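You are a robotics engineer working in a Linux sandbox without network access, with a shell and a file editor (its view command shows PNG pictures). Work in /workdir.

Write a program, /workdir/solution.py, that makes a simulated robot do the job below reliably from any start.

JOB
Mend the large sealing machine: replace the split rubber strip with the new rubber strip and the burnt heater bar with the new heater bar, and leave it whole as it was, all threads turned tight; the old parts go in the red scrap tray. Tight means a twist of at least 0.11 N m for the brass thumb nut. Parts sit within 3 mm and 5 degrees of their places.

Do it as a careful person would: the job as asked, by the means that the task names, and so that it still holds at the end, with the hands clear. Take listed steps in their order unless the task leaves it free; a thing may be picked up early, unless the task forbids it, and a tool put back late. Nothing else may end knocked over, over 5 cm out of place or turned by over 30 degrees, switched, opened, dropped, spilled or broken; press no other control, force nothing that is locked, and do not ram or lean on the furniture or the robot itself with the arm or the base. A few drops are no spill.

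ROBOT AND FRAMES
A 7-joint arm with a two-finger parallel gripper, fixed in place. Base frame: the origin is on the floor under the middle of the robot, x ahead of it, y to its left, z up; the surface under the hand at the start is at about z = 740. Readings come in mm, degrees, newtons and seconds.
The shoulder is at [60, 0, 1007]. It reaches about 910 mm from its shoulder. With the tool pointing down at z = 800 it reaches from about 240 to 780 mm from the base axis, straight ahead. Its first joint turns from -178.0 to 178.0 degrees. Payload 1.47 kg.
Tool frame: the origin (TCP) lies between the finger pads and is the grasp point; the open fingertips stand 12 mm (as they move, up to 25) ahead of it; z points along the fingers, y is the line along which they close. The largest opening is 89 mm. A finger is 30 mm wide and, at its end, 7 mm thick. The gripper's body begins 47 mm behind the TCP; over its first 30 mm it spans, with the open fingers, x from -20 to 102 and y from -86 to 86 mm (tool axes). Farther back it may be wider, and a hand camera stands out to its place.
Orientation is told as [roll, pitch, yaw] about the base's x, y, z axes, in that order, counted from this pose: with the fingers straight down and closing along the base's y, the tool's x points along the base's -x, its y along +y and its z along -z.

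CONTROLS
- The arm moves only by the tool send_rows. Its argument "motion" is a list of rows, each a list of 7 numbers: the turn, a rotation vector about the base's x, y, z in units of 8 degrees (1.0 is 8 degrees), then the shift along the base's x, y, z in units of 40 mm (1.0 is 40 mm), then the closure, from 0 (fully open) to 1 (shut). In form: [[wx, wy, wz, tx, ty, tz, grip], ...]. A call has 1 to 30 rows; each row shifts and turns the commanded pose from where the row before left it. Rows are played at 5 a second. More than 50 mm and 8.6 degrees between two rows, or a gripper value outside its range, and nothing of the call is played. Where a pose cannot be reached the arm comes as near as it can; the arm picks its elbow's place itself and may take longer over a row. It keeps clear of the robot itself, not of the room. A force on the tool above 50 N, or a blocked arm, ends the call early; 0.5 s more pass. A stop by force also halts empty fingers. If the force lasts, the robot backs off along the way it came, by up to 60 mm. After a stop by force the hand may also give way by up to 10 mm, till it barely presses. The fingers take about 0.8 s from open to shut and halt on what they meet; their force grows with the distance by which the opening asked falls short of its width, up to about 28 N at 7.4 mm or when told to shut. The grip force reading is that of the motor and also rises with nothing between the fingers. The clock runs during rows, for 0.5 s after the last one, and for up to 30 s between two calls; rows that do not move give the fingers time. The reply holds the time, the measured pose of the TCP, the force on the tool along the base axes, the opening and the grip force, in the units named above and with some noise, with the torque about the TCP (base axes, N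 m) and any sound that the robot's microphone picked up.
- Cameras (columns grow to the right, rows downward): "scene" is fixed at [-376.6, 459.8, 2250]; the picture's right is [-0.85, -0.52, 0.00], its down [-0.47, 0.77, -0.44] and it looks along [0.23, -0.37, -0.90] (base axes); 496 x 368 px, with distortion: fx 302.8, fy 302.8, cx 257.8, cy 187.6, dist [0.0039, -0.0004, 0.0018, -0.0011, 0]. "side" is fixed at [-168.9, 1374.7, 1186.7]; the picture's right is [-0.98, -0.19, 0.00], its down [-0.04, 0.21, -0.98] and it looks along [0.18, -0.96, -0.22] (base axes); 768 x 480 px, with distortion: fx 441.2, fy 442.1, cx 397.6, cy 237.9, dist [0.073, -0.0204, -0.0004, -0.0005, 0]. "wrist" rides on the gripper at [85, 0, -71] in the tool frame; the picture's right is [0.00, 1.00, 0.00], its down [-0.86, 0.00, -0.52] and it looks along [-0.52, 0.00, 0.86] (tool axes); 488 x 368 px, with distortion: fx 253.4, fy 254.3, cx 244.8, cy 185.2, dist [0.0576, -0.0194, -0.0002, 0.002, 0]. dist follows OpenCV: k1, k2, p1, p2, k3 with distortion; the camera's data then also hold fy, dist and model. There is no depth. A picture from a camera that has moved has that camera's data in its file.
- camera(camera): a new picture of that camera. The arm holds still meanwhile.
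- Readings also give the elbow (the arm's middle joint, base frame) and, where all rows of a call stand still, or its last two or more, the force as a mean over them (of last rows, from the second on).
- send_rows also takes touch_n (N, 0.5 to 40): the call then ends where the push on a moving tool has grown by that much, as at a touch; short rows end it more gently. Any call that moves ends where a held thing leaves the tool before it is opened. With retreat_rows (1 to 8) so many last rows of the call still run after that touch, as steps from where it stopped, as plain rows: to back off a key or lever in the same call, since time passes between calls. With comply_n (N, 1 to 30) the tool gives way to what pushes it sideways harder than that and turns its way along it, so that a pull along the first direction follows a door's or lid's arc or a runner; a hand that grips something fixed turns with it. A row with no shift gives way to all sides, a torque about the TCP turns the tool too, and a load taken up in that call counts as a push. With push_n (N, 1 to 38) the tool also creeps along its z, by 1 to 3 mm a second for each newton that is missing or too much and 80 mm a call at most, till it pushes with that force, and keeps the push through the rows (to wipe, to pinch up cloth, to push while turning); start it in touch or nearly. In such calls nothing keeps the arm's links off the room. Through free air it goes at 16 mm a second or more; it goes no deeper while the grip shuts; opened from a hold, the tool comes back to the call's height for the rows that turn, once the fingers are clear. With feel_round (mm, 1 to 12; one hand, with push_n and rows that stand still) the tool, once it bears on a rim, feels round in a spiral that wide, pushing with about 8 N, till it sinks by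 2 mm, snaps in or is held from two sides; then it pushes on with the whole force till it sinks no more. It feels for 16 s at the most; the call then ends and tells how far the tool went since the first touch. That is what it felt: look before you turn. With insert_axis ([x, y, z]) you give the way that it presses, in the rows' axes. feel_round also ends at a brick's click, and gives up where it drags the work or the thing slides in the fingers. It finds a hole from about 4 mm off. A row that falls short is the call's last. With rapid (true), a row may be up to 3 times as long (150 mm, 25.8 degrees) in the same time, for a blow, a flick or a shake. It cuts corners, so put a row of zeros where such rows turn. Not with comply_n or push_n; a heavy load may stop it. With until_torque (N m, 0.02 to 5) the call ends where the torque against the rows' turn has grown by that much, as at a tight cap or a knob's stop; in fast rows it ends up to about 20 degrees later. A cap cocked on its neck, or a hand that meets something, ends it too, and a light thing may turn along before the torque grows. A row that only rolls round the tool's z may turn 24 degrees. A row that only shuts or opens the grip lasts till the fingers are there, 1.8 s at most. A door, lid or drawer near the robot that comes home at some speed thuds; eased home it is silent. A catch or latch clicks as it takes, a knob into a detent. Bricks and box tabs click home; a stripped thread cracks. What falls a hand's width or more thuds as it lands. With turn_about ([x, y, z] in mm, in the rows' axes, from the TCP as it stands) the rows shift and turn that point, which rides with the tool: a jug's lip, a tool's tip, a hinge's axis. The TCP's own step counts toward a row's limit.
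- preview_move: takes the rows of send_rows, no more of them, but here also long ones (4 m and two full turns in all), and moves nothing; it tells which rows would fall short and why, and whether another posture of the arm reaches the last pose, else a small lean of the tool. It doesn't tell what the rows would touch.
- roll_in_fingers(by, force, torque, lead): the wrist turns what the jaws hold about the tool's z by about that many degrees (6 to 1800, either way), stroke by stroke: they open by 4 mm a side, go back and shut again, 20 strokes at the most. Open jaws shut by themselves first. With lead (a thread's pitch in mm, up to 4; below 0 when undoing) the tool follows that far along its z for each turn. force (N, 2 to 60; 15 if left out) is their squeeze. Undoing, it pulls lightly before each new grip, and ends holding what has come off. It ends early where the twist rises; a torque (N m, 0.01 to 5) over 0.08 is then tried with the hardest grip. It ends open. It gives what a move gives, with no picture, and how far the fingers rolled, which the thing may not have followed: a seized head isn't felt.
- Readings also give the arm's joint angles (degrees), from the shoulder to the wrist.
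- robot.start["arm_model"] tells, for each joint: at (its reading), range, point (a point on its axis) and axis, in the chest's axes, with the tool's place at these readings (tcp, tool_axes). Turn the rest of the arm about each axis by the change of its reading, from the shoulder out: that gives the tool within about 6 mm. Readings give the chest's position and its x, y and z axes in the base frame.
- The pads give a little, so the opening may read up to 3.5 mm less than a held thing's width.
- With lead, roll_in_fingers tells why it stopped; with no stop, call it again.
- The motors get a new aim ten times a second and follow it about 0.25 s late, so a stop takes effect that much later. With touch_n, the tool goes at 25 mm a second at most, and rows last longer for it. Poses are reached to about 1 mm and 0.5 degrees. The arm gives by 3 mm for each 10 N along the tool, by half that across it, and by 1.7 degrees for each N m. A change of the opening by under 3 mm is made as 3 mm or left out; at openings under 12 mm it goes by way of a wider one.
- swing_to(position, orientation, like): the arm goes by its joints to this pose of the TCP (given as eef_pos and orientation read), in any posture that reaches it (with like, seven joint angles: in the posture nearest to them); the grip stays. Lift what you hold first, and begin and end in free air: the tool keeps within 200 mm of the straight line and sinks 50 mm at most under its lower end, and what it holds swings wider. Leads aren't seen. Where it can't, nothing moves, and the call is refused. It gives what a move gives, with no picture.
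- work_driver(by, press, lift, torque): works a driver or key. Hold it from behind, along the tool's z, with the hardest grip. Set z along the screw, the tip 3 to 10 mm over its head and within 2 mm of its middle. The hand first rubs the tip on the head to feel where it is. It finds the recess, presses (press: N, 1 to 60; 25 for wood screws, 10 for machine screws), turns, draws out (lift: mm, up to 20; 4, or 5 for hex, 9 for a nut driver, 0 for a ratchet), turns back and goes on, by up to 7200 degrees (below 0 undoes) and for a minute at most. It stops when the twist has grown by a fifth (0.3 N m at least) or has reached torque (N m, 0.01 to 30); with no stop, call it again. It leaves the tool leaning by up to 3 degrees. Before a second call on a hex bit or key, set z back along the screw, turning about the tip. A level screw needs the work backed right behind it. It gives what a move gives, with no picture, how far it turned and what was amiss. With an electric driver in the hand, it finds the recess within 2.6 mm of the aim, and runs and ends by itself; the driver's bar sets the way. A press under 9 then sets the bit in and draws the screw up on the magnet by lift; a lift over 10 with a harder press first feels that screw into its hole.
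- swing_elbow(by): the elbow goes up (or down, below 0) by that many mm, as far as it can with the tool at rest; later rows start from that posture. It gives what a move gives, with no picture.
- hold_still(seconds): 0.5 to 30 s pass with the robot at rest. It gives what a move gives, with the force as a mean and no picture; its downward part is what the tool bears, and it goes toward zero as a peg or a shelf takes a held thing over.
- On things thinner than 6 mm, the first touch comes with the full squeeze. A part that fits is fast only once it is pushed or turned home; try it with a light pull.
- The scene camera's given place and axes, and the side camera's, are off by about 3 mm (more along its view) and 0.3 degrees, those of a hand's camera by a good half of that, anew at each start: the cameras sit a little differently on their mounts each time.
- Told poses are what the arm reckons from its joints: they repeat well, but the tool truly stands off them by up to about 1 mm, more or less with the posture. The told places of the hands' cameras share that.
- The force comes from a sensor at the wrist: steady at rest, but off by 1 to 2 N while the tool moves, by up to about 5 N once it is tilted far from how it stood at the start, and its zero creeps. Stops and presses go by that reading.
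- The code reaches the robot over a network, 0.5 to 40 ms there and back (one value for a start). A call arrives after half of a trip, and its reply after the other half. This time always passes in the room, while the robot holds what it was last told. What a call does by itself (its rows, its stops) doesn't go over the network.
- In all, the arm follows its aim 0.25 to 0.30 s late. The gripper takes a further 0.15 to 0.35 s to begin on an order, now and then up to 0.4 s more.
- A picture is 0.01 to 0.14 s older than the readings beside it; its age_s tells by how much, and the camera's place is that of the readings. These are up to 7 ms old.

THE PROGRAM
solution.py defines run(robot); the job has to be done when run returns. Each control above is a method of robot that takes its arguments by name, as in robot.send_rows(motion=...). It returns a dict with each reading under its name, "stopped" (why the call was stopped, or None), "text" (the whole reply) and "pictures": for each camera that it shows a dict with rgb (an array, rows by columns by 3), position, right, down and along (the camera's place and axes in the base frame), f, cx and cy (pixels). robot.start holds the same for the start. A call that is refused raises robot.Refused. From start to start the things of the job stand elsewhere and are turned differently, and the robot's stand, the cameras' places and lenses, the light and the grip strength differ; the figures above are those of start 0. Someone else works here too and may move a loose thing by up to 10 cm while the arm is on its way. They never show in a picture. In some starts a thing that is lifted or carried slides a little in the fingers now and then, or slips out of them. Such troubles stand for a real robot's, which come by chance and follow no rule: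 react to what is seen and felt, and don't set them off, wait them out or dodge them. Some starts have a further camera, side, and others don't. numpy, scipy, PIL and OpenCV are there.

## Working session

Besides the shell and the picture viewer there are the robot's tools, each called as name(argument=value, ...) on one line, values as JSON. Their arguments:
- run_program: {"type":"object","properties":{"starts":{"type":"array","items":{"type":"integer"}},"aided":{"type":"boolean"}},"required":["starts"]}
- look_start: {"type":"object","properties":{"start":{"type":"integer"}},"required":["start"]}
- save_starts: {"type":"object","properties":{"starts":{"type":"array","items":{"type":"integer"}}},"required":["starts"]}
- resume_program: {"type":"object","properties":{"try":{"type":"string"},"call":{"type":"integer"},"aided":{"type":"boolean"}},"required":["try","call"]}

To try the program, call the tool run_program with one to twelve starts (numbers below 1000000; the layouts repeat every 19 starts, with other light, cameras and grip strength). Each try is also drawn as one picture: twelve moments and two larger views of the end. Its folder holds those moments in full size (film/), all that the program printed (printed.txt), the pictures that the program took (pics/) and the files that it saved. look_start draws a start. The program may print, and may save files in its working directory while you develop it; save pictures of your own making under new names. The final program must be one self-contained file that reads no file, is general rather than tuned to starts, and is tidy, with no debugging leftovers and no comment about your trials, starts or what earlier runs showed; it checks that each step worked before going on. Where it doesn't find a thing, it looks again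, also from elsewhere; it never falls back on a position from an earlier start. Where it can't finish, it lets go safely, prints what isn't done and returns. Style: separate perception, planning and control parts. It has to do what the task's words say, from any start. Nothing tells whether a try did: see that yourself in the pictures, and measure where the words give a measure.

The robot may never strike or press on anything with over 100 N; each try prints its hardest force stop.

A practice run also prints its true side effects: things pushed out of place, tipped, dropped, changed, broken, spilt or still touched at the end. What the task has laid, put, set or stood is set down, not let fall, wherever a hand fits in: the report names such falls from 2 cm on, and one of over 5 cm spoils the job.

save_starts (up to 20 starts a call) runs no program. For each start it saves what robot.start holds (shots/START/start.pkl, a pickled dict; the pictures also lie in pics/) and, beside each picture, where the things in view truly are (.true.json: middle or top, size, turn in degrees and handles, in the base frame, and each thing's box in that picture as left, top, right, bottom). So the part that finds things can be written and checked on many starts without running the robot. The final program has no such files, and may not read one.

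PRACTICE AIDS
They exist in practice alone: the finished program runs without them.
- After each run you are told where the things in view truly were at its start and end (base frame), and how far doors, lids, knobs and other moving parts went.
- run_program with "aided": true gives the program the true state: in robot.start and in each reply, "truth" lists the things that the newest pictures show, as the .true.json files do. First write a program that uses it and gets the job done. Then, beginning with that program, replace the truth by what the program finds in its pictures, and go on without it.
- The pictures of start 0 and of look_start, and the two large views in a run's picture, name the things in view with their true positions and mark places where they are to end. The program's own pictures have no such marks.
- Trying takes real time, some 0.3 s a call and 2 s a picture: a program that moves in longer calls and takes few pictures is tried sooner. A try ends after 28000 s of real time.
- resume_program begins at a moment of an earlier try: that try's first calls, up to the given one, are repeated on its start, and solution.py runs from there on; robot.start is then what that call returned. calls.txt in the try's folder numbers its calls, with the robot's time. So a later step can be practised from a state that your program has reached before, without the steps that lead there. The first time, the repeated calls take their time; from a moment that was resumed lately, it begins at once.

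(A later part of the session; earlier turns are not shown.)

```bash
cd /workdir; cat src/c_perception.py
```

```text
# ---------------------------------------------------------------- perception

WOOD_CHROMA = (0.16, 0.33)
MOUNT_DOUBT = np.array([2.0, 2.0, 2.5, 0.2, 0.2, 0.2])
MAP_CELL = 2.0
STIRRED, MOVED = 2.5, 5.0

# How far a guessed pose may be off: along u, v and w, then about them.
RESTING = (5.0, 5.0, 0.0, 0.0, 0.0, 3.0)
UNMOVED = (2.0, 2.0, 0.0, 0.0, 0.0, 0.2)
SHIMMED = (5.0, 5.0, 0.0, 0.3, 0.5, 3.0)


def ramp(x, low, high):
    return np.clip((x - low) / (high - low), 0.0, 1.0)


def sample(image, pixels):
    """Bilinear reading of an image at a two-dimensional array of pixel positions."""
    return cv2.remap(image, pixels.astype(np.float32), None, cv2.INTER_LINEAR, borderMode=cv2.BORDER_REPLICATE)


class View:
    """A wrist picture in tones relative to the table's wood, with its camera and the fingers masked.

    mount is the correction of the camera's told pose; all views share it.
    """

    def __init__(self, picture, tool, opening, mount):
        self.picture, self.tool, self.mount = picture, tool, mount
        self.told = Pose(np.array(picture["position"], float),
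                         np.column_stack([picture[k] for k in ("right", "down", "along")]))
        self.rgb = picture["rgb"].astype(np.float32)
        self.clear = np.zeros(self.rgb.shape[:2], np.uint8)
        self.clear[2:-2, 2:-2] = 1
        tip = tip_length(opening)
        for side in (1, -1):
            inner = opening / 2 - 0.5
            pad = block((-16, 16), (side * inner, side * (inner + 8.5)), (tip + 0.5, tip - 30))
            link = block((-19, 19), (side * (inner + 3), side * (inner + 24)), (tip - 42, tip - 60))
            self.hide(tool.place(np.vstack([pad, link])))
        self.hide(tool.place(block((-20, 20), (-90, 90), (tip - 62, tip - 70))))
        self.tones = self.measure_tones()

    @property
    def camera(self):
        return self.told.moved(*self.mount)

    def project(self, points, camera=None):
        """Pixel positions; points far off the optical axis land outside the picture."""
        p = (camera or self.camera).local(points)
        x, y = (np.clip(p[..., i] / np.maximum(p[..., 2], 1.0), -1.5, 1.5) for i in (0, 1))
        k1, k2, p1, p2, k3 = self.picture.get("dist", np.zeros(5))
        r2 = x * x + y * y
        radial = 1 + r2 * (k1 + r2 * (k2 + r2 * k3))
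        x, y = (x * radial + 2 * p1 * x * y + p2 * (r2 + 2 * x * x),
                y * radial + 2 * p2 * x * y + p1 * (r2 + 2 * y * y))
        f = self.picture["f"]
        return np.stack([x * f + self.picture["cx"], y * self.picture.get("fy", f) + self.picture["cy"]], -1)

    def hide(self, corners):
        """Masks a convex solid that stands in front of the scene."""
        pixels = self.project(corners).round().astype(np.int32)
        hull = cv2.convexHull(pixels)
        cv2.fillConvexPoly(self.clear, hull, 0)
        cv2.polylines(self.clear, [hull], True, 0, 7)

    def shows(self, pixels):
        rows, columns = self.clear.shape
        x, y = np.moveaxis(pixels.round().astype(int), -1, 0)
        return self.clear[np.clip(y, 0, rows - 1), np.clip(x, 0, columns - 1)] > 0

    def measure_tones(self):
        log = np.log(cv2.GaussianBlur(self.rgb, (0, 0), 0.6) + 4)
        light, red, yellow = log.mean(2), log[..., 0] - log[..., 1], log[..., 1] - log[..., 2]
        usable = (self.clear > 0) & (light > np.log(50))
        wood, level = np.array(WOOD_CHROMA), np.median(light[self.clear > 0])
        for reach in (0.14, 0.1, 0.07, 0.05):
            alike = usable & (np.hypot(red - wood[0], yellow - wood[1]) < reach)
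            if alike.mean() > 0.02:
                wood, level = np.array([np.median(red[alike]), np.median(yellow[alike])]), np.median(light[alike])
        light, red, yellow = (np.float32(t) for t in (light - level, red - wood[0], yellow - wood[1]))
        return {"light": light, "red": red, "yellow": yellow,
                "glow": light + (2 * red + yellow) / 3, "blue": light - (red + 2 * yellow) / 3}

    def colours(self):
        """How far each pixel belongs to each class of colour, from 0 to 1."""
        light, red, yellow = (self.tones[k] for k in ("light", "red", "yellow"))
        neutral = ramp(-red - yellow, 0.12, 0.28)
        scarlet = ramp(red, 0.25, 0.45) * ramp(-yellow, -0.1, 0.05)
        return {"dark": ramp(-light, 0.25, 0.6) * (1 - scarlet),
                "white": neutral * ramp(light, -0.2, 0.15),
                "grey": ramp(0.1 - red - yellow, 0.2, 0.35) * ramp(-light, -0.15, 0.05),
                "red": scarlet,
                "brass": ramp(yellow, 0.18, 0.45) * ramp(-red, -0.28, -0.18)}


def search(shape, views, z, centre, radius, allowed=None):
    """Rough poses of a shape whose frame lies at height z, the likeliest first, from its colour patches."""
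    names = sorted({patch[0].split()[-1] for patch in shape.patches})
    margin = int(max(max(map(abs, patch[1:])) for patch in shape.patches) / MAP_CELL) + 1
    inner = int(radius / MAP_CELL)
    half = inner + int(1.3 * margin) + 1
    steps = np.arange(-half, half + 1) * MAP_CELL
    x, y = np.meshgrid(steps + centre[0], steps + centre[1])
    ground = np.stack([x, y, np.full_like(x, z + shape.patch_height)], -1)
    sums, weights = np.zeros(x.shape + (len(names),), np.float32), np.zeros(x.shape, np.float32)
    for view in views:
        pixels = view.project(ground)
        rays = view.camera.origin - ground
        weight = np.float32(view.shows(pixels) * (rays[..., 2] / np.linalg.norm(rays, axis=-1)) ** 6)
        colours = view.colours()
        sums += np.stack([sample(colours[name], pixels) for name in names], -1) * weight[..., None]
        weights += weight
    layers = [np.where(weights > 1e-3, sums[..., i] / (weights + 1e-9), 0.3).astype(np.float32)
              for i in range(len(names))]

    window = np.arange(half - inner, half + inner + 1)
    du, dv = np.meshgrid(steps[window], steps[window])
    found = []
    for yaw in np.arange(0.0, shape.symmetry, 3.0):
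        spin = cv2.getRotationMatrix2D((half, half), yaw, 1.0)
        tables = {name: cv2.integral(cv2.warpAffine(layer, spin, layer.shape), sdepth=cv2.CV_32F)
                  for name, layer in zip(names, layers)}
        score = np.float32(np.hypot(du, dv) <= radius)
        for colour, *bounds in shape.patches:
            u0, u1, v0, v1 = (int(round(b / MAP_CELL)) + extra for b, extra in zip(bounds, (0, 1, 0, 1)))
            left, right, top, bottom = (slice(window[0] + k, window[-1] + k + 1) for k in (u0, u1, v0, v1))
            table = tables[colour.split()[-1]]
            share = (table[bottom, right] - table[top, right] - table[bottom, left] + table[top, left])
            share /= (u1 - u0) * (v1 - v0)
            score *= np.clip(1 - share if colour.startswith("not") else share, 0.02, 1.0)
        for _ in range(4):
            row, column = np.unravel_index(score.argmax(), score.shape)
            origin = at(centre, z) + du[row, column] * unit(yaw) + dv[row, column] * unit(yaw + 90)
            found.append((score[row, column], Pose.flat(origin, yaw)))
            score[max(row - 8, 0):row + 9, max(column - 20, 0):column + 21] = 0

    best = []
    for score, pose in sorted(found, key=lambda item: -item[0]):
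        if (score > 0.004 and len(best) < 4 and (allowed is None or allowed(pose))
                and all(span(pose.origin, other.origin) > 20 for _, other in best)):
            best.append((score, pose))
    return best


@dataclass
class Edges:
    """Points of an outline, in the thing's frame, and where one view shows them."""

    view: View
    points: np.ndarray
    normals: np.ndarray
    targets: np.ndarray
    found: np.ndarray
    across: np.ndarray

    def misses(self, pose, camera=None):
        return ((self.targets - self.view.project(pose.place(self.points), camera)) * self.normals).sum(1)


def silhouette(outline, pose, eye):
    """Points along an outline's silhouette, seen from above, and its anticlockwise direction there."""
    rays = pose.place(outline.corners) - eye
    flat = rays[:, :2] / np.maximum(-rays[:, 2:], 1.0)
    ring = outline.corners[cv2.convexHull(np.float32(flat * 1000), returnPoints=False)[:, 0]]
    points, directions = [], []
    for a, b in zip(ring, np.roll(ring, -1, 0)):
        length = np.linalg.norm(b - a)
        count = int(np.ceil(length / (1.0 if length < 40 else 3.0)))
        points += [a + (b - a) * (i + 0.5) / count for i in range(count)]
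        directions += [(b - a) / max(length, 1e-9)] * count
    points, directions = np.array(points), np.array(directions)
    keep = slice(None) if outline.where is None else outline.where(points)
    return points[keep], directions[keep]


def find_edges(view, outline, pose, reach):
    """Looks for the outline's edge within reach pixels of where the pose puts it."""
    points, directions = silhouette(outline, pose, view.camera.origin)
    pixels = view.project(pose.place(points))
    tangents = view.project(pose.place(points + 0.2 * directions)) - pixels
    tangents /= np.linalg.norm(tangents, axis=1, keepdims=True) + 1e-9
    normals = np.column_stack([-tangents[:, 1], tangents[:, 0]])
    seen = view.shows(pixels + 3 * normals) & view.shows(pixels - 3 * normals)
    if not seen.any():
        return None
    points, directions, pixels, tangents, normals = (a[seen] for a in (points, directions, pixels, tangents, normals))

    def profile(image, centres, offsets):
        spots = centres[:, None] + offsets[None, :, None] * normals[:, None]
        return sum(sample(image, spots + k * tangents[:, None]) for k in (-0.7, 0.0, 0.7)) / 3

    offsets = np.arange(-reach - 1, reach + 1.1, 0.5)
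    tone = outline.sign * profile(view.tones[outline.tone], pixels, offsets)
    fall, offsets = tone[:, :-4] - tone[:, 4:], offsets[2:-2]
    fall *= view.shows(pixels[:, None] + offsets[None, :, None] * normals[:, None])
    best = (fall * np.exp(-0.5 * (offsets / reach) ** 2)).argmax(1)
    found = (fall[np.arange(len(best)), best] > 0.08) & (best > 0) & (best < len(offsets) - 1)
    targets = pixels + offsets[best, None] * normals

    offsets = np.arange(-2.5, 2.6, 0.5)
    colour = profile(view.rgb, targets, offsets)
    step = colour[:, 8] - colour[:, 2]
    slope = np.maximum(((colour[:, 2:] - colour[:, :-2]) * step[:, None]).sum(2), 0.0)
    slope = np.maximum(slope - 0.5 * slope.max(1, keepdims=True), 0.0)
    targets += ((slope * offsets[1:-1]).sum(1) / (slope.sum(1) + 1e-9))[:, None] * normals
    return Edges(view, points, normals, targets, found, abs(directions[:, 0]) < 0.7)


@dataclass
class Fit:
    """A fitted pose, the shares of the edges along and across the thing that bear it out, and its misfit."""

    shape: Shape
    pose: Pose
    along: float = 0.0
    across: float = 0.0
    misfit: float = np.inf

    @property
    def good(self):
        return self.along > 0.42 and self.across > 0.4


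def fit(shape, views, guess, doubt, reach=10.0, calibrate=False):
    """Fits a shape's outlines to the views' edges, starting from a guess with the given doubts.

    With calibrate, the views' shared camera correction is fitted as well.
    """
    mount = views[0].mount
    doubt = np.concatenate([doubt, MOUNT_DOUBT if calibrate else np.zeros(6)])
    free = np.flatnonzero(doubt)
    state = np.concatenate([np.zeros(6), mount])

    def residuals(s):
        pose, cameras = guess.moved(*s[:6]), {view: view.told.moved(*s[6:]) for view in views}
        return np.concatenate([e.misses(pose, cameras[e.view]) for e in edges])

    for width in np.geomspace(reach, 2.0, 5):
        edges = [find_edges(view, outline, guess.moved(*state[:6]), width)
                 for view in views for outline in shape.outlines]
        edges = [e for e in edges if e]
        if not edges:
            return Fit(shape, guess)
        found = np.concatenate([e.found for e in edges])
        misses = residuals(state)
        slopes = np.column_stack([(misses - residuals(state + 0.01 * np.eye(12)[i])) / 0.01 for i in free])
        change = np.zeros(len(free))
        for scale in np.geomspace(width, width / 5, 6):
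            weights = found / (1 + ((misses - slopes @ change) / scale) ** 2) ** 2
            change = np.linalg.solve(slopes.T @ (slopes * weights[:, None]) + np.diag(doubt[free] ** -2.0),
                                     slopes.T @ (misses * weights) - state[free] / doubt[free] ** 2)
        state[free] += change
        mount[:] = state[6:]
        misses = misses - slopes @ change
    misses = np.where(found, np.minimum(abs(misses), 1.5), 1.5)
    across = np.concatenate([e.across for e in edges])
    agrees = misses < 1.0
    misfit = sum(weight * np.mean(misses[part] ** 2) for part, weight in ((~across, 1), (across, 2)) if part.any())
    return Fit(shape, guess.moved(*state[:6]), agrees[~across].sum() / max((~across).sum(), 10),
               agrees[across].mean() if across.sum() > 5 else 1.0, misfit)


def recognise(shapes, views, guess, doubt):
    """The best fit among the ways in which a thing may lie."""
    return min((fit(shape, views, guess, doubt) for shape in shapes), key=lambda found: (not found.good, found.misfit))


def bedded(pose, size, solids):
    """The pose in which a long thing comes to rest at that place, on the table or on the solids."""
    flat = Pose.flat(at(pose.origin, TABLE), pose.yaw)
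    u = np.linspace(-size[0] / 2, size[0] / 2, 100)
    points = flat.place(np.array([[[a, v, 0] for v in (2 - size[1] / 2, 0, size[1] / 2 - 2)] for a in u]))
    ground = np.zeros(len(u))
    for base, (length, width, height) in solids:
        over = (abs(base.local(points)[..., :2]) < (length / 2, width / 2)).all(-1).any(-1)
        ground = np.maximum(ground, over * (base.origin[2] + height - TABLE))
    slopes = (ground[50:] - ground[:50, None]) / (u[50:] - u[:50, None])
    middles = ground[50:] - slopes * u[50:]
    best = np.unravel_index(middles.argmax(), middles.shape)
    return flat.moved(w=middles[best], pitch=-np.degrees(np.arctan(slopes[best])))


@dataclass(eq=False)
class Thing:
    """What is known of a thing: the ways it may lie (upright first), its pose and the views that show it there.

    It is loose once it has left the machine, lost from a fall till it is seen again, and propped where it has
    fallen onto something. snags are solids that the fingers have met beside it.
    """

    name: str
    shapes: tuple
    shape: Shape = None
    pose: Pose = None
    loose: bool = False
    lost: bool = False
    propped: bool = False
    views: list = field(default_factory=list)
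    snags: list = field(default_factory=list)

    def expect(self, pose, shape=None, propped=False):
        self.pose, self.shape, self.propped, self.lost = pose, shape or self.shapes[0], propped, False
        self.views, self.snags = [], []

    def measure(self, views, guess, solids):
        """Fits the thing at the guess's height, or resting on the solids if there are any."""
        if solids:
            for _ in range(2):
                guess = fit(self.shape or self.shapes[0], views, guess, RESTING).pose
                rest = bedded(guess, self.shapes[0].size, solids)
                eye = views[-1].camera.origin
                ray = (guess.origin - eye) / (guess.origin - eye)[2]
                guess = Pose(eye + ray * (rest.origin - eye)[2], rest.axes)
        return recognise(self.shapes, views, guess, RESTING)

    def spot(self, views, levels, centre, radius, allowed, solids):
        """Searches the views for the thing on any of the levels; tells whether it was found."""
        rough = [item for level in levels for item in search(self.shapes[0], views, level, centre, radius, allowed)]
        for score, pose in sorted(rough, key=lambda item: -item[0]):
            result = self.measure(views, pose, solids)
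            if result.good and (score > 0.25 or min(result.along, result.across) > 0.65):
                self.expect(result.pose, result.shape, result.pose.origin[2] > TABLE + 0.5)
                return True
        return False

    def follow(self, view, solids):
        """Takes in a new view and tells how far the thing is from where it was thought to be.

        A shift along the thing counts for less, as not every view shows its ends.
        """
        solids = solids if self.propped else ()
        result = self.measure([view], self.pose, solids)
        if not result.good:
            return np.inf
        ends = np.outer((0.5, -0.5), (self.shape.size[0], 0, 0))
        shift = (abs(self.pose.local(result.pose.place(ends)) - ends) * (0.3, 1, 0)).max()
        self.views = self.views[-5:] + [view] if shift < STIRRED else [view]
        result = recognise(self.shapes, self.views, result.pose, RESTING)
        self.pose, self.shape = result.pose, result.shape
        return shift


def calibrate(views, guess):
    """The machine's pose and the camera's correction, from views at several turns of the wrist."""
    pose = fit(WHOLE_MACHINE, views, guess, SHIMMED, calibrate=True).pose
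    resting = pose.at_height(TABLE + abs(pose.axes[2, 0]) * MACHINE_LENGTH / 2)
    return fit(WHOLE_MACHINE, views, resting, SHIMMED, reach=4.0, calibrate=True)
```

```bash
cd /workdir; cat src/d_planning.py src/e_control.py
```

```text
# ---------------------------------------------------------------- planning

WRIST_BACK, WRIST_ASIDE, LONGEST_STRETCH = 247.0, 76.0, 641.0
WRIST_RANGE = 160.0
CAMERA_AHEAD = 85.0
CARRY_LEVEL, HOVER = TABLE + 52.0, 44.0
TIP_ROLL = 61.5
STROKE = 280.0


def hand(position, yaw, lean=STILL):
    return Pose(np.array(position, float), turn(lean) @ turn(UP * yaw) @ DOWNWARD)


def lean_of(tool):
    axis = np.cross(-UP, tool.axes[:, 2])
    sine = np.linalg.norm(axis)
    return axis * np.degrees(np.arctan2(sine, -tool.axes[2, 2])) / max(sine, 1e-9)


def yaw_of(tool):
    """The tool's yaw, counted so that the wrist never passes its stop between two such values."""
    facing = azimuth(tool.origin)
    return facing - (facing - heading(-turn(-lean_of(tool)) @ tool.axes[:, 0])) % 360


def mid_yaw(point):
    """The yaw at which the wrist is in the middle of its range."""
    return azimuth(point) - 180


def wrist_turn(tool):
    return abs(yaw_of(tool) - mid_yaw(tool.origin))


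def stretch(tool):
    """The distance from the shoulder to the wrist."""
    flange = tool.point(0, 0, -WRIST_BACK) - SHOULDER
    aside = flange - tool.axes[:, 2] * (flange @ tool.axes[:, 2])
    return np.linalg.norm(flange - WRIST_ASIDE * aside / np.linalg.norm(aside))


def feasible(tool):
    return stretch(tool) <= LONGEST_STRETCH and wrist_turn(tool) <= WRIST_RANGE


def viewpoint(position, yaw):
    """An upright hand as near to that position and yaw as the arm allows."""
    middle = mid_yaw(position)
    tool = hand(position, middle + np.clip(wrap(yaw - middle), -WRIST_RANGE, WRIST_RANGE))
    while stretch(tool) > LONGEST_STRETCH:
        tool = Pose(tool.origin - 2 * unit(middle + 180), tool.axes)
    return tool


def square_yaws(pose, point):
    """The four yaws square to a thing, the easiest for the wrist first."""
    middle = mid_yaw(point)
    return sorted((middle + wrap(pose.yaw + k - middle) for k in range(0, 360, 90)), key=lambda yaw: abs(yaw - middle))


def screwing_yaws(machine, point, way):
    """The wrist's first and last yaw for turning a nut, anticlockwise for way 1; the one at which the nut is
    free of its thread is square to the machine."""
    middle = mid_yaw(point)
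    square = max(yaw for yaw in square_yaws(machine, point) if yaw < middle + WRIST_RANGE - 8)
    return (middle - STROKE / 2, square)[::way]


def survey_poses(radius, azimuths):
    return [hand(at(SHOULDER + radius * unit(a), TABLE + 340), a - 90) for a in azimuths]


def overview(centre, height, side=1):
    """A hand that shows the surroundings of a point, looking across the way from the robot to it."""
    yaw = azimuth(centre) - 90 * side
    return viewpoint(centre - 40 * unit(azimuth(centre)) + 50 * unit(yaw) + UP * height, yaw)


def end_views(thing, tool):
    """Hands that show the profile of a long thing's ends, the nearer turn first."""
    reach = thing.shape.size[0] / 2 - 15
    hands = [viewpoint(thing.pose.point(end * reach, 0, 66), thing.pose.yaw + 90 - 90 * end) for end in (1, -1)]
    return sorted(hands, key=lambda other: abs(yaw_of(other) - yaw_of(tool)))


def grip_views(thing, grip):
    """Hands turned as for a grip: with the camera straight over the thing's end, and over the grip itself."""
    side = np.sign(grip.axes[:, 0] @ thing.pose.axes[:, 0])
    over_end = thing.pose.point(side * (thing.shape.size[0] / 2 - CAMERA_AHEAD + 8))
    return [viewpoint(at(over_end, max(over_end[2], thing.pose.origin[2]) + 75), yaw_of(grip)), grip.raised(HOVER)]


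def hand_on(pose, side, offset, rise):
    """The hand across a long thing, its camera towards the given end and its TCP that far over the underside."""
    return Pose(pose.point(side * offset, 0, rise), pose.axes @ np.diag([side, -side, -1.0]))


def grip_on(thing, side, offset, depth):
    """A grip with the fingertips that far below the thing's top, leaning only as far as reach demands."""
    middle = thing.pose.moved(w=thing.shape.size[2] - depth)
    for lean in sorted(range(-20, 21), key=abs):
        grip = hand_on(middle.moved(roll=lean), side, offset, FINGERTIP)
        if feasible(grip) and feasible(grip.raised(55)):
            return grip
    return None


def room(tool, opening, solids):
    """How near the open fingertips come to the nearest of the solids, each a box with a pose and a size."""
    tips = tool.place(np.array([[x, side * (opening / 2 + y), FINGERTIP]
                                for x in range(-15, 16, 3) for y in (0.0, 3.5, 7.0) for side in (1, -1)]))

    def gap(pose, size):
        u, v, w = pose.local(tips).T
        return np.max([abs(u) - size[0] / 2, abs(v) - size[1] / 2, w - size[2]], 0).min()

    return min(gap(*box) for box in solids)


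def best_grip(thing, sides, offsets, depth, solids):
    """The hand and its opening: roomy above all, then upright, at an early offset and easy on the wrist."""
    options = []
    for rank, offset in enumerate(offsets):
        for grip in filter(None, (grip_on(thing, side, offset, depth) for side in sides)):
            for play in (8, 4):
                opening = thing.shape.size[1] + play
                crowding = np.clip(2 - room(grip, opening, solids), 0, 4)
                cost = 20 * crowding + 30 * abs(grip.axes[2, 1]) + 12 * rank - play + wrist_turn(grip) / 200
                options.append((cost, grip, opening))
    return min(options, key=lambda option: option[0])[1:] if options else None


def squared(thing, tool):
    """A thing's pose in the tool frame once the pads have closed on it."""
    half = thing.shape.size[2] / 2
    middle = thing.pose.moved(w=half).within(tool)
    side = np.sign(middle.axes[0, 0])
    return Pose(middle.origin * (1, 0, 1) + UP * half, np.diag([side, -side, -1.0]))


def hand_for(target, held):
    """The hand that brings a thing, held in that pose, to its target."""
    return ORIGIN.within(held).carried(target)


def easier_way(target, held, tool):
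    """The target or its half turn, whichever the wrist reaches with less turning."""
    def effort(way):
        goal = hand_for(way, held)
        return not feasible(goal), abs(yaw_of(goal) - yaw_of(tool))
    return min((target, target.moved(yaw=180)), key=effort)


def route(start, goal, height, turning_spot):
    """Waypoints up to a safe height, across and down; a large turn is made over the given spot."""
    if span(start.origin, goal.origin) < 6 and abs(yaw_of(goal) - yaw_of(start)) < 4:
        return [goal]
    up, over = (pose.at_height(max(pose.origin[2], height)) for pose in (start, goal))
    if abs(yaw_of(goal) - yaw_of(start)) < 30:
        return [up, over, goal]
    spot, middle = at(turning_spot, max(height, min(up.origin[2], over.origin[2]))), mid_yaw(turning_spot)
    turns = [hand(spot, np.clip(yaw_of(pose), middle - WRIST_RANGE, middle + WRIST_RANGE)) for pose in (start, goal)]
    return [up, *turns, over, goal]


def over_tray(tray, point, margin=0.0):
    u, v, _ = tray.local(point)
    return abs(u) < TRAY_SIZE[0] / 2 + margin and abs(v) < TRAY_SIZE[1] / 2 + margin


def over_machine(machine, point, margin=0.0, far_edge=MACHINE_V[1]):
    u, v, _ = machine.local(point)
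    return abs(u) < MACHINE_LENGTH / 2 + margin and MACHINE_V[0] - margin < v < far_edge + margin


def tray_frame(tray, machine):
    """The tray's frame with u away from the robot, and the sign of v on the side away from the machine."""
    frame = tray if tray.axes[:, 0] @ (tray.origin - SHOULDER) > 0 else tray.moved(yaw=180)
    return frame, -np.sign(frame.local(machine.point(0, HINGE_V))[1])


def scrap_place(tray, machine, aside):
    frame, away = tray_frame(tray, machine)
    return frame.moved(v=away * aside, w=TRAY_FLOOR)


def staging_place(tray, machine):
    """A place across the tray's rims and beside the scrap in it, with u away from the machine."""
    frame, away = tray_frame(tray, machine)
    return frame.moved(70, 26 * away, TRAY_SIZE[2], yaw=90 * away)


def tipping_hand(place, back, held, height):
    """The hand rolled down towards the robot, with the middle of the held thing just over the place."""
    upright = hand_on(place, 1, 0, 0)
    axes = turn(np.cross(UP, back) * TIP_ROLL) @ upright.axes
    return Pose(place.point(0, 0, 20) - axes @ (held.origin - UP * height / 2), axes)


def dither(step, count):
    """Offsets to try in turn: none, then round a widening spiral."""
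    return [step * np.sqrt(max(k - 1, 0) / 1.5) * unit(137.5 * k) for k in range(count)]


# ---------------------------------------------------------------- control

ROW_SHIFT, ROW_TURN, ROW_ROLL, MOST_ROWS = 40.0, 8.0, 23.9, 30
REST = (STILL, STILL)


class Trouble(Exception):
    """Something went wrong that another attempt may mend."""


class Arm:
    """Moves, grips and looks, and keeps track of what the fingers hold."""

    def __init__(self, robot):
        self.robot, self.state = robot, robot.start
        self.opening = FULL_OPENING
        self.mount = np.zeros(6)
        self.sounds = ""
        self.load, self.held = None, None

    @property
    def tool(self):
        axes = Rotation.from_euler("xyz", self.state["orientation"], degrees=True).as_matrix() @ DOWNWARD
        return Pose(np.array(self.state["eef_pos"], float), axes)

    @property
    def z(self):
        return self.state["eef_pos"][2]

    @property
    def twist(self):
        """The torque with which a held thing resists being turned clockwise."""
        return self.state["ft_torque"][2]

    def play(self, steps, **stops):
        """Plays (turn, shift) steps and tells whether one of the given stops ended them."""
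        closure = float(np.clip(1 - self.opening / FULL_OPENING, 0, 1))
        rows = [[*map(float, spin / ROW_TURN), *map(float, shift / ROW_SHIFT), closure] for spin, shift in steps]
        for first in range(0, len(rows), MOST_ROWS):
            self.state = self.robot.send_rows(motion=rows[first:first + MOST_ROWS], **stops)
            self.sounds += str(self.state.get("heard", ""))
            if self.load and self.state["width"] < 5:
                fallen = self.forget_load()
                fallen.lost = True
                raise Trouble(f"the {fallen.name} slipped from the fingers")
            if self.state["stopped"]:
                if not {"touch_n", "until_torque"} & set(stops):
                    raise Trouble(f"the arm was stopped: {self.state['stopped']}")
                return True
        return False

    def follow(self, waypoints, step=ROW_SHIFT, **stops):
        steps, start = [], self.tool
        for goal in waypoints:
            shift, yaw, lean = goal.origin - start.origin, yaw_of(start), lean_of(start)
            more_yaw, more_lean = yaw_of(goal) - yaw, lean_of(goal) - lean
            count = max(np.linalg.norm(shift) / step, (abs(more_yaw) + np.linalg.norm(more_lean)) / ROW_TURN)
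            count = max(int(np.ceil(count)), 1)
            axes = [hand(STILL, yaw + more_yaw * t, lean + more_lean * t).axes for t in np.linspace(0, 1, count + 1)]
            steps += [(Rotation.from_matrix(b @ a.T).as_rotvec(degrees=True), shift / count)
                      for a, b in zip(axes, axes[1:])] + [REST]
            start = goal
        return self.play(steps, **stops)

    def move(self, goal, step=ROW_SHIFT):
        """Goes straight to a pose, once more if what the arm had given way leaves it short."""
        for _ in range(2):
            self.follow([goal], step)
            if np.linalg.norm(self.tool.origin - goal.origin) < 1.5:
                break

    def settle(self, goal, marks, tolerance):
        """Comes down to a pose until the marks (in the tool frame) are within the tolerance of it, level-wise."""
        for attempt in range(8):
            self.follow([goal.raised(3), goal] if attempt else [goal], step=20)
            misses = (self.tool.place(marks) - goal.place(marks))[:, :2]
            if np.linalg.norm(misses, axis=1).max() < tolerance * (1 + attempt / 8):
                break

    def feel(self, rise, force, step=1.0):
        """Moves slowly up or down and tells whether it met a force on the way."""
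        count = max(int(np.ceil(abs(rise) / step)), 1)
        return self.play([(STILL, UP * rise / count)] * count + [REST], touch_n=force)

    def lower(self, z, force=2.0, step=1.5):
        return self.feel(z - self.z, force, step)

    def press(self, force, until=None):
        """Presses on from a touch up to a force or a sound, eases off and tells whether the sound came."""
        self.sounds, start, depth = "", self.z, 0.0
        while depth < 30 and self.state["wrist_force"][2] < force and not (until and until in self.sounds):
            self.play([(STILL, -2 * UP), REST])
            depth += 2
        self.play([(STILL, UP * max(depth - (start - self.z) - 1, 0)), REST])
        return bool(until) and until in self.sounds

    def rub(self, radius, depth):
        """Presses that much deeper and circles on the spot."""
        path = [radius * min(2 * t, 1, 8 * (1 - t)) * unit(1080 * t) for t in np.linspace(0, 1, 28)]
        self.play([(STILL, -depth * UP)] + [(STILL, step) for step in np.diff(path, axis=0)] + [REST])

    def spin(self, angle, rise=0.0, rest=1, **stops):
        """Turns about the vertical, anticlockwise from above."""
        count = max(int(np.ceil(abs(angle) / ROW_ROLL)), 1)
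        return self.play([(UP * angle / count, UP * rise / count)] * count + [REST] * rest, **stops)

    def forget_load(self):
        """Takes the load to be where the fingers last had it."""
        load, self.load = self.load, None
        if load:
            load.expect(self.held.carried(self.tool), load.shape)
        return load

    def open(self, opening):
        self.forget_load()
        self.opening = opening
        self.play([REST] * 2)

    def close(self, thing):
        """Grips a thing, which must be as wide as it is in one of the ways it may lie."""
        self.opening = 0.0
        self.play([REST] * 2)
        fitting = [shape for shape in (thing.shape, *thing.shapes) if abs(self.state["width"] - shape.size[1]) < 1.7]
        if not fitting:
            self.open(max(self.state["width"], thing.shape.size[1]) + 6)
            thing.lost = thing.loose
            raise Trouble(f"the fingers did not close on the {thing.name} as they should")
        thing.shape = fitting[0]

    def take(self, thing, held):
        self.load, self.held, thing.loose = thing, held, True

    def swing(self, goal):
        """Goes to a pose with the elbow up and the wrist wound as the planning expects."""
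        yaw, facing = yaw_of(goal), azimuth(goal.origin)
        self.state = self.robot.swing_to(position=goal.origin.tolist(), orientation=[0.0, 0.0, float(wrap(yaw))],
                                         like=[float(facing), 0, 0, 100, 0, 80, float(facing - yaw - 180)])

    def look(self):
        self.play([REST] * 2)
        picture = self.robot.camera(camera="wrist")["pictures"]["wrist"]
        return View(picture, self.tool, self.state["width"], self.mount)
```

```bash
cd /workdir; sed -n 1,330p src/f_job.py
```

```text
# ---------------------------------------------------------------- the job

SURVEYS = (survey_poses(470, (75, 50, 25, 0, -20)), survey_poses(560, (-70, -45, -15, 12, 38, 62, 90, 115)))
BENCH_CENTRE, BENCH_RADIUS = np.array([430.0, 180.0, TABLE]), 600.0
ENDS = (1, -1)
GROOVE = Pose.flat((0, GROOVE_V, GROOVE_FLOOR), 0)
RECESS = Pose.flat((0, 0, RECESS_FLOOR), 0)
PARKING_U, PARKING_V = 124.0, 42.0
NUT_RISE, NUT_OPENING = 38.3, 29.0
SNUG, TIGHT, SURELY_TIGHT = 0.04, 0.13, 0.19
ANY_OFFSET, GRIP_DEPTH = (0, 25, 50, 70, 88), 7.5


class Bench:
    """Keeps track of the things on the bench and takes the hand safely among them."""

    def __init__(self, arm):
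        self.arm = arm
        self.machine, self.tray = Thing("machine", (MACHINE,)), Thing("scrap tray", (TRAY,))
        self.new_strip = Thing("new strip", tuple(NEW_STRIP.rolled(foot) for foot in (0, 1, -1, 2)))
        self.old_strip = Thing("split strip", (OLD_STRIP, OLD_STRIP.rolled(1)))
        self.new_bar, self.old_bar = Thing("new heater bar", (NEW_BAR,)), Thing("burnt heater bar", (OLD_BAR,))
        self.nuts = {end: Thing("thumb nut", (NUT,)) for end in ENDS}

    def parts_besides(self, thing):
        """The other parts that lie at known places."""
        parts = (self.new_strip, self.old_strip, self.new_bar, self.old_bar, *self.nuts.values())
        return [part for part in parts if part.pose and not part.lost and part not in (thing, self.arm.load)]

    def solids(self, thing):
        """All that is known to stand on the table besides that thing, as boxes."""
        boxes = [(part.pose, part.shape.size) for part in self.parts_besides(thing)]
        for owner, pieces in ((self.machine, MACHINE_BOXES), (self.tray, TRAY_BOXES)):
            boxes += [(owner.pose.moved(u, v), size) for u, v, *size in pieces]
        return boxes

    def travel(self, goal):
        arm = self.arm
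        if arm.load:
            height, step = CARRY_LEVEL + arm.held.origin[2], 25.0
        else:
            height, step = CARRY_LEVEL + FINGERTIP, ROW_SHIFT
        arm.follow(route(arm.tool, goal, height, self.turning_spot(goal.origin)), step)

    def turning_spot(self, goal):
        """A point on the way with room round it for the hand and its load."""
        machine, tray = self.machine.pose, self.tray.pose
        if machine is None:
            return goal
        for point in (goal, self.arm.tool.origin):
            if over_machine(machine, point, far_edge=HINGE_V) or (tray and over_tray(tray, point)):
                return point
        spots = [machine.point(0, HINGE_V / 2)] + ([tray.origin] if tray else [])
        return min(spots, key=lambda spot: span(spot, goal) + span(spot, self.arm.tool.origin))

    def look_from(self, tool):
        self.travel(tool)
        return self.arm.look()

    def look_past_load(self):
        view, arm = self.arm.look(), self.arm
        if arm.load:
            view.hide(arm.held.carried(view.tool).place(box(arm.load.shape.size, margin=3)))
        return view

    def look_for(self, thing):
        """A view in which all that could be taken for a long thing's edges is masked."""
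        view = self.look_past_load()
        if thing.shape is not NUT:
            for part in self.parts_besides(thing):
                view.hide(part.pose.place(box(part.shape.size)))
            for u, v, length, width, top in RING_BOXES:
                view.hide(self.machine.pose.moved(u, v, DECK).place(box((length, width, top - DECK))))
        return view

    def discover(self):
        """Finds the machine, calibrates the camera on it, and finds the tray and the spares."""
        arm, views = self.arm, []
        arm.move(arm.tool.at_height(max(arm.z, SURVEYS[0][0].origin[2])))
        arm.swing(SURVEYS[0][0])
        for poses in SURVEYS:
            views += [self.look_from(pose) for pose in poses]
            if self.machine.pose is None:
                self.find_machine(views)
            if self.machine.pose is not None:
                missing = [thing for thing in (self.tray, self.new_strip, self.new_bar)
                           if thing.pose is None and not self.spot(thing, views, BENCH_CENTRE, BENCH_RADIUS)]
                if not missing:
                    return
        raise Trouble(f"the {(missing[0] if self.machine.pose else self.machine).name} was not found")

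    def find_machine(self, views):
        for score, guess in search(MACHINE, views, TABLE, BENCH_CENTRE, BENCH_RADIUS)[:2]:
            if score < 0.04:
                break
            close = [self.look_from(viewpoint(guess.point(0, 60, 240), guess.yaw))]
            guess = fit(WHOLE_MACHINE, close, guess, RESTING).pose
            for end in ENDS:
                spot = guess.point(end * STUD_U, 0, 110)
                yaws = sorted(square_yaws(guess, spot)[:3])
                close += [self.look_from(hand(spot, yaw)) for yaw in yaws[::-end]]
            result = calibrate(close, guess)
            if result.good:
                self.machine.expect(result.pose)
                self.old_strip.expect(GROOVE.carried(result.pose))
                self.old_bar.expect(RECESS.carried(result.pose))
                for end, nut in self.nuts.items():
                    nut.expect(result.pose.moved(end * STUD_U, 0, DECK))
                return
            self.arm.mount[:] = 0

    def spot(self, thing, views, centre, radius):
        """Searches the views for a thing: on the table, and on top of others once it has been handled."""
        others, machine, tray = self.parts_besides(thing), self.machine.pose, self.tray.pose

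        def allowed(pose):
            if pose.origin[2] == TABLE:
                fits_level = not over_machine(machine, pose.origin)
            else:
                fits_level = over_machine(machine, pose.origin, 70) or over_tray(tray, pose.origin, 70)
            return fits_level and all(span(pose.origin, other.pose.origin) > 10 for other in others)

        levels, solids = ((TABLE, TABLE + DECK), self.solids(thing)) if thing.loose else ((TABLE,), ())
        return thing.spot(views, levels, centre, radius, allowed, solids)

    def find(self, thing):
        """Looks for a thing round where it last was, from two sides, then all over the bench."""
        centre, views = at(thing.pose.origin, TABLE), []
        for side in (1, 1, -1):
            self.travel(overview(centre, 220, side))
            if self.spot(thing, [self.look_for(thing)], centre, 200):
                return
            self.arm.play([REST] * 8)
        for poses in SURVEYS:
            for pose in poses:
                self.travel(pose)
                views.append(self.look_for(thing))
            if self.spot(thing, views, BENCH_CENTRE, BENCH_RADIUS):
                return
        raise Trouble(f"the {thing.name} was not found")

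    def stays(self, thing):
        """Looks whether a thing is about where it was thought to be, and finds it if it is not."""
        shift = thing.follow(self.look_for(thing), self.solids(thing))
        if shift == np.inf:
            self.find(thing)
        return shift < MOVED

    def confirm(self, thing, viewpoints):
        """Looks at a thing from the poses that viewpoints gives for it until it is seen at rest from all."""
        if thing.lost:
            self.find(thing)
        for _ in range(4):
            for tool in viewpoints():
                self.travel(tool)
                if not self.stays(thing):
                    break
            else:
                return
        raise Trouble(f"the {thing.name} was not seen at rest")

    def machine_here(self, view):
        """The machine's pose as this view shows it, which takes in the arm's own errors here."""
        for part in self.parts_besides(None):
            if part.shape is NUT:
                view.hide(part.pose.place(box(NUT_SIZE)))
        result = fit(MACHINE, [view], self.machine.pose, UNMOVED, reach=5.0)
        if result.good and result.pose.gap(self.machine.pose, MACHINE_LENGTH) < STIRRED:
            return result.pose
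        self.refind_machine()
        raise Trouble("the machine was not where it had been")

    def refind_machine(self):
        old = self.machine.pose
        self.travel(overview(old.point(0, HINGE_V), 260))
        view = self.look_past_load()
        for _, guess in search(MACHINE, [view], old.origin[2], old.origin, 150)[:1]:
            views = [view]
            for end in ENDS:
                spot = guess.point(end * STUD_U, 0, 110)
                self.travel(hand(spot, square_yaws(guess, spot)[0]))
                views.append(self.look_past_load())
            result = fit(MACHINE, views, guess, SHIMMED)
            if result.good:
                self.machine.expect(result.pose)


class Job:
    """The steps of the repair. Each can be begun again after a trouble, from wherever that left things."""

    def __init__(self, robot):
        self.arm = Arm(robot)
        self.bench = Bench(self.arm)
        self.deck_error = 0.0
        self.free_twists = []

    def steps(self):
        bench = self.bench
        return [("find the machine, the spares and the tray", bench.discover),
                ("scrap the split strip", lambda: self.scrap(bench.old_strip, self.pry_out_strip, (-27, -19))),
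                ("put in the new strip", self.fit_strip),
                ("press the new strip home", self.press_strip),
                ("undo the first nut", lambda: self.undo_nut(1)),
                ("undo the second nut", lambda: self.undo_nut(-1)),
                ("scrap the burnt bar", lambda: self.scrap(bench.old_bar, self.lift_out_bar, (1, 12))),
                ("put in the new bar", self.fit_bar),
                ("bed the new bar in its recess", self.bed_bar),
                ("put back the first nut", lambda: self.start_nut(1)),
                ("tighten the first nut", lambda: self.tighten_nut(1)),
                ("put back the second nut", lambda: self.start_nut(-1)),
                ("tighten the second nut", lambda: self.tighten_nut(-1))]

    def persist(self, step, tries=5):
        for left in reversed(range(tries)):
            try:
                return step()
            except Trouble as trouble:
                print(f"{trouble}")
                if not left:
                    raise

    def withdraw(self):
        """Sets down whatever is held and takes the hand clear."""
        arm = self.arm
        if arm.load:
            arm.lower(TABLE + FINGERTIP, step=3.0)
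            arm.open(arm.state["width"] + 10)
        self.bench.travel(viewpoint(at(SHOULDER + 420 * unit(azimuth(arm.tool.origin)), TABLE + 260), yaw_of(arm.tool)))

    # handling

    def reach_down(self, grip):
        """Lowers the open fingers round a thing and tells whether their way was free."""
        arm = self.arm
        slack = 3.5 + arm.opening / 2 * abs(grip.axes[2, 1])
        self.bench.travel(grip.raised(12))
        if not arm.lower(grip.origin[2]):
            return True
        free = arm.z < grip.origin[2] + slack
        arm.move(arm.tool.raised(0.8 if free else 12))
        return free

    def pick(self, thing, offsets=ANY_OFFSET, depth=GRIP_DEPTH, sides=ENDS):
        """Takes up a long thing that lies loose."""
        arm, bench = self.arm, self.bench

        def plan():
            choice = best_grip(thing, sides, offsets, depth, bench.solids(thing) + thing.snags)
            if choice is None:
                raise Trouble(f"the {thing.name} is out of reach")
            return choice

        arm.open(26)
        bench.confirm(thing, lambda: grip_views(thing, plan()[0]))
        grip, opening = plan()
        arm.open(opening)
        thing.loose, thing.views = True, []
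        if not self.reach_down(grip):
            thing.snags += [(Pose.flat(grip.point(0, side * (opening / 2 + 8), FINGERTIP), grip.yaw), (20, 3, 9))
                            for side in ENDS]
            raise Trouble(f"the fingers met something beside the {thing.name}")
        arm.close(thing)
        arm.take(thing, squared(thing, arm.tool))
        arm.move(arm.tool.raised(12), step=6)

    def set_down(self, goal, force=2.0):
        """Lowers the load from over the hand's goal until it rests, and lets go unless it rests too high."""
        arm = self.arm
        over = arm.tool
        arm.lower(goal.origin[2] - 4, force)
        if arm.z > goal.origin[2] + 7:
            arm.move(over)
            return False
        thing, level = arm.load, arm.held.carried(goal).origin[2]
        arm.open(thing.shape.size[1] + 7)
        thing.expect(Pose.flat(at(thing.pose.origin, level), thing.pose.yaw), thing.shape)
        arm.move(arm.tool.raised(20))
        return True

    def lay_on_tray(self, place, force):
        """Sets the load down at a place that is given in the tray's frame; tells whether that worked."""
        arm, bench = self.arm, self.bench

        def goal():
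            return hand_for(easier_way(place(bench.tray.pose, bench.machine.pose), arm.held, arm.tool), arm.held)

        bench.confirm(bench.tray, lambda: [goal().at_height(CARRY_LEVEL + arm.held.origin[2])])
        bench.travel(goal().raised(22))
        return self.set_down(goal(), force)

    def fetch(self, spare):
        """Takes up a spare upright and by its middle; one that lies awkwardly is first laid across the tray."""
        arm, bench = self.arm, self.bench
        for _ in range(8):
            if arm.load and not self.lay_on_tray(staging_place, 3.0):
                raise Trouble(f"the {spare.name} came down on something")
            arm.open(40)
            bench.confirm(spare, lambda: end_views(spare, arm.tool))
            if spare.shape.foot and not spare.propped:
                self.tip_over(spare)
                continue
            self.pick(spare)
            if not spare.shape.foot and not spare.propped and abs(arm.held.origin[0]) < 5:
                return
        raise Trouble(f"the {spare.name} could not be taken upright")

    def reach_into_machine(self, seat, thing, opening):
        """Puts the open fingers round the middle of a part in its seat, their tips just over the deck."""
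        arm, bench = self.arm, self.bench
        arm.open(opening)
        thing.expect(seat.carried(bench.machine.pose))
        side = min(ENDS, key=lambda side: wrist_turn(hand_on(thing.pose, side, 0, 0)))
        view = bench.look_from(hand_on(thing.pose, side, 60, 85))
        thing.expect(seat.carried(bench.machine_here(view)))
        grip = hand_on(thing.pose, side, 0, DECK - seat.origin[2] + FINGERTIP)
        bench.travel(grip.raised(14))
        self.touch_deck(grip)
        return grip

    def touch_deck(self, grip):
        arm = self.arm
        arm.settle(grip.raised(5), np.zeros((1, 3)), 0.8)
        if not arm.lower(grip.origin[2] - 3) or arm.z > grip.origin[2] + 3:
            raise Trouble("the fingers did not come down on the deck")

    def sight(self, seat):
        """Tells the hand's pose that puts the load in its seat, from a view of the machine's end."""
        arm, bench = self.arm, self.bench
```

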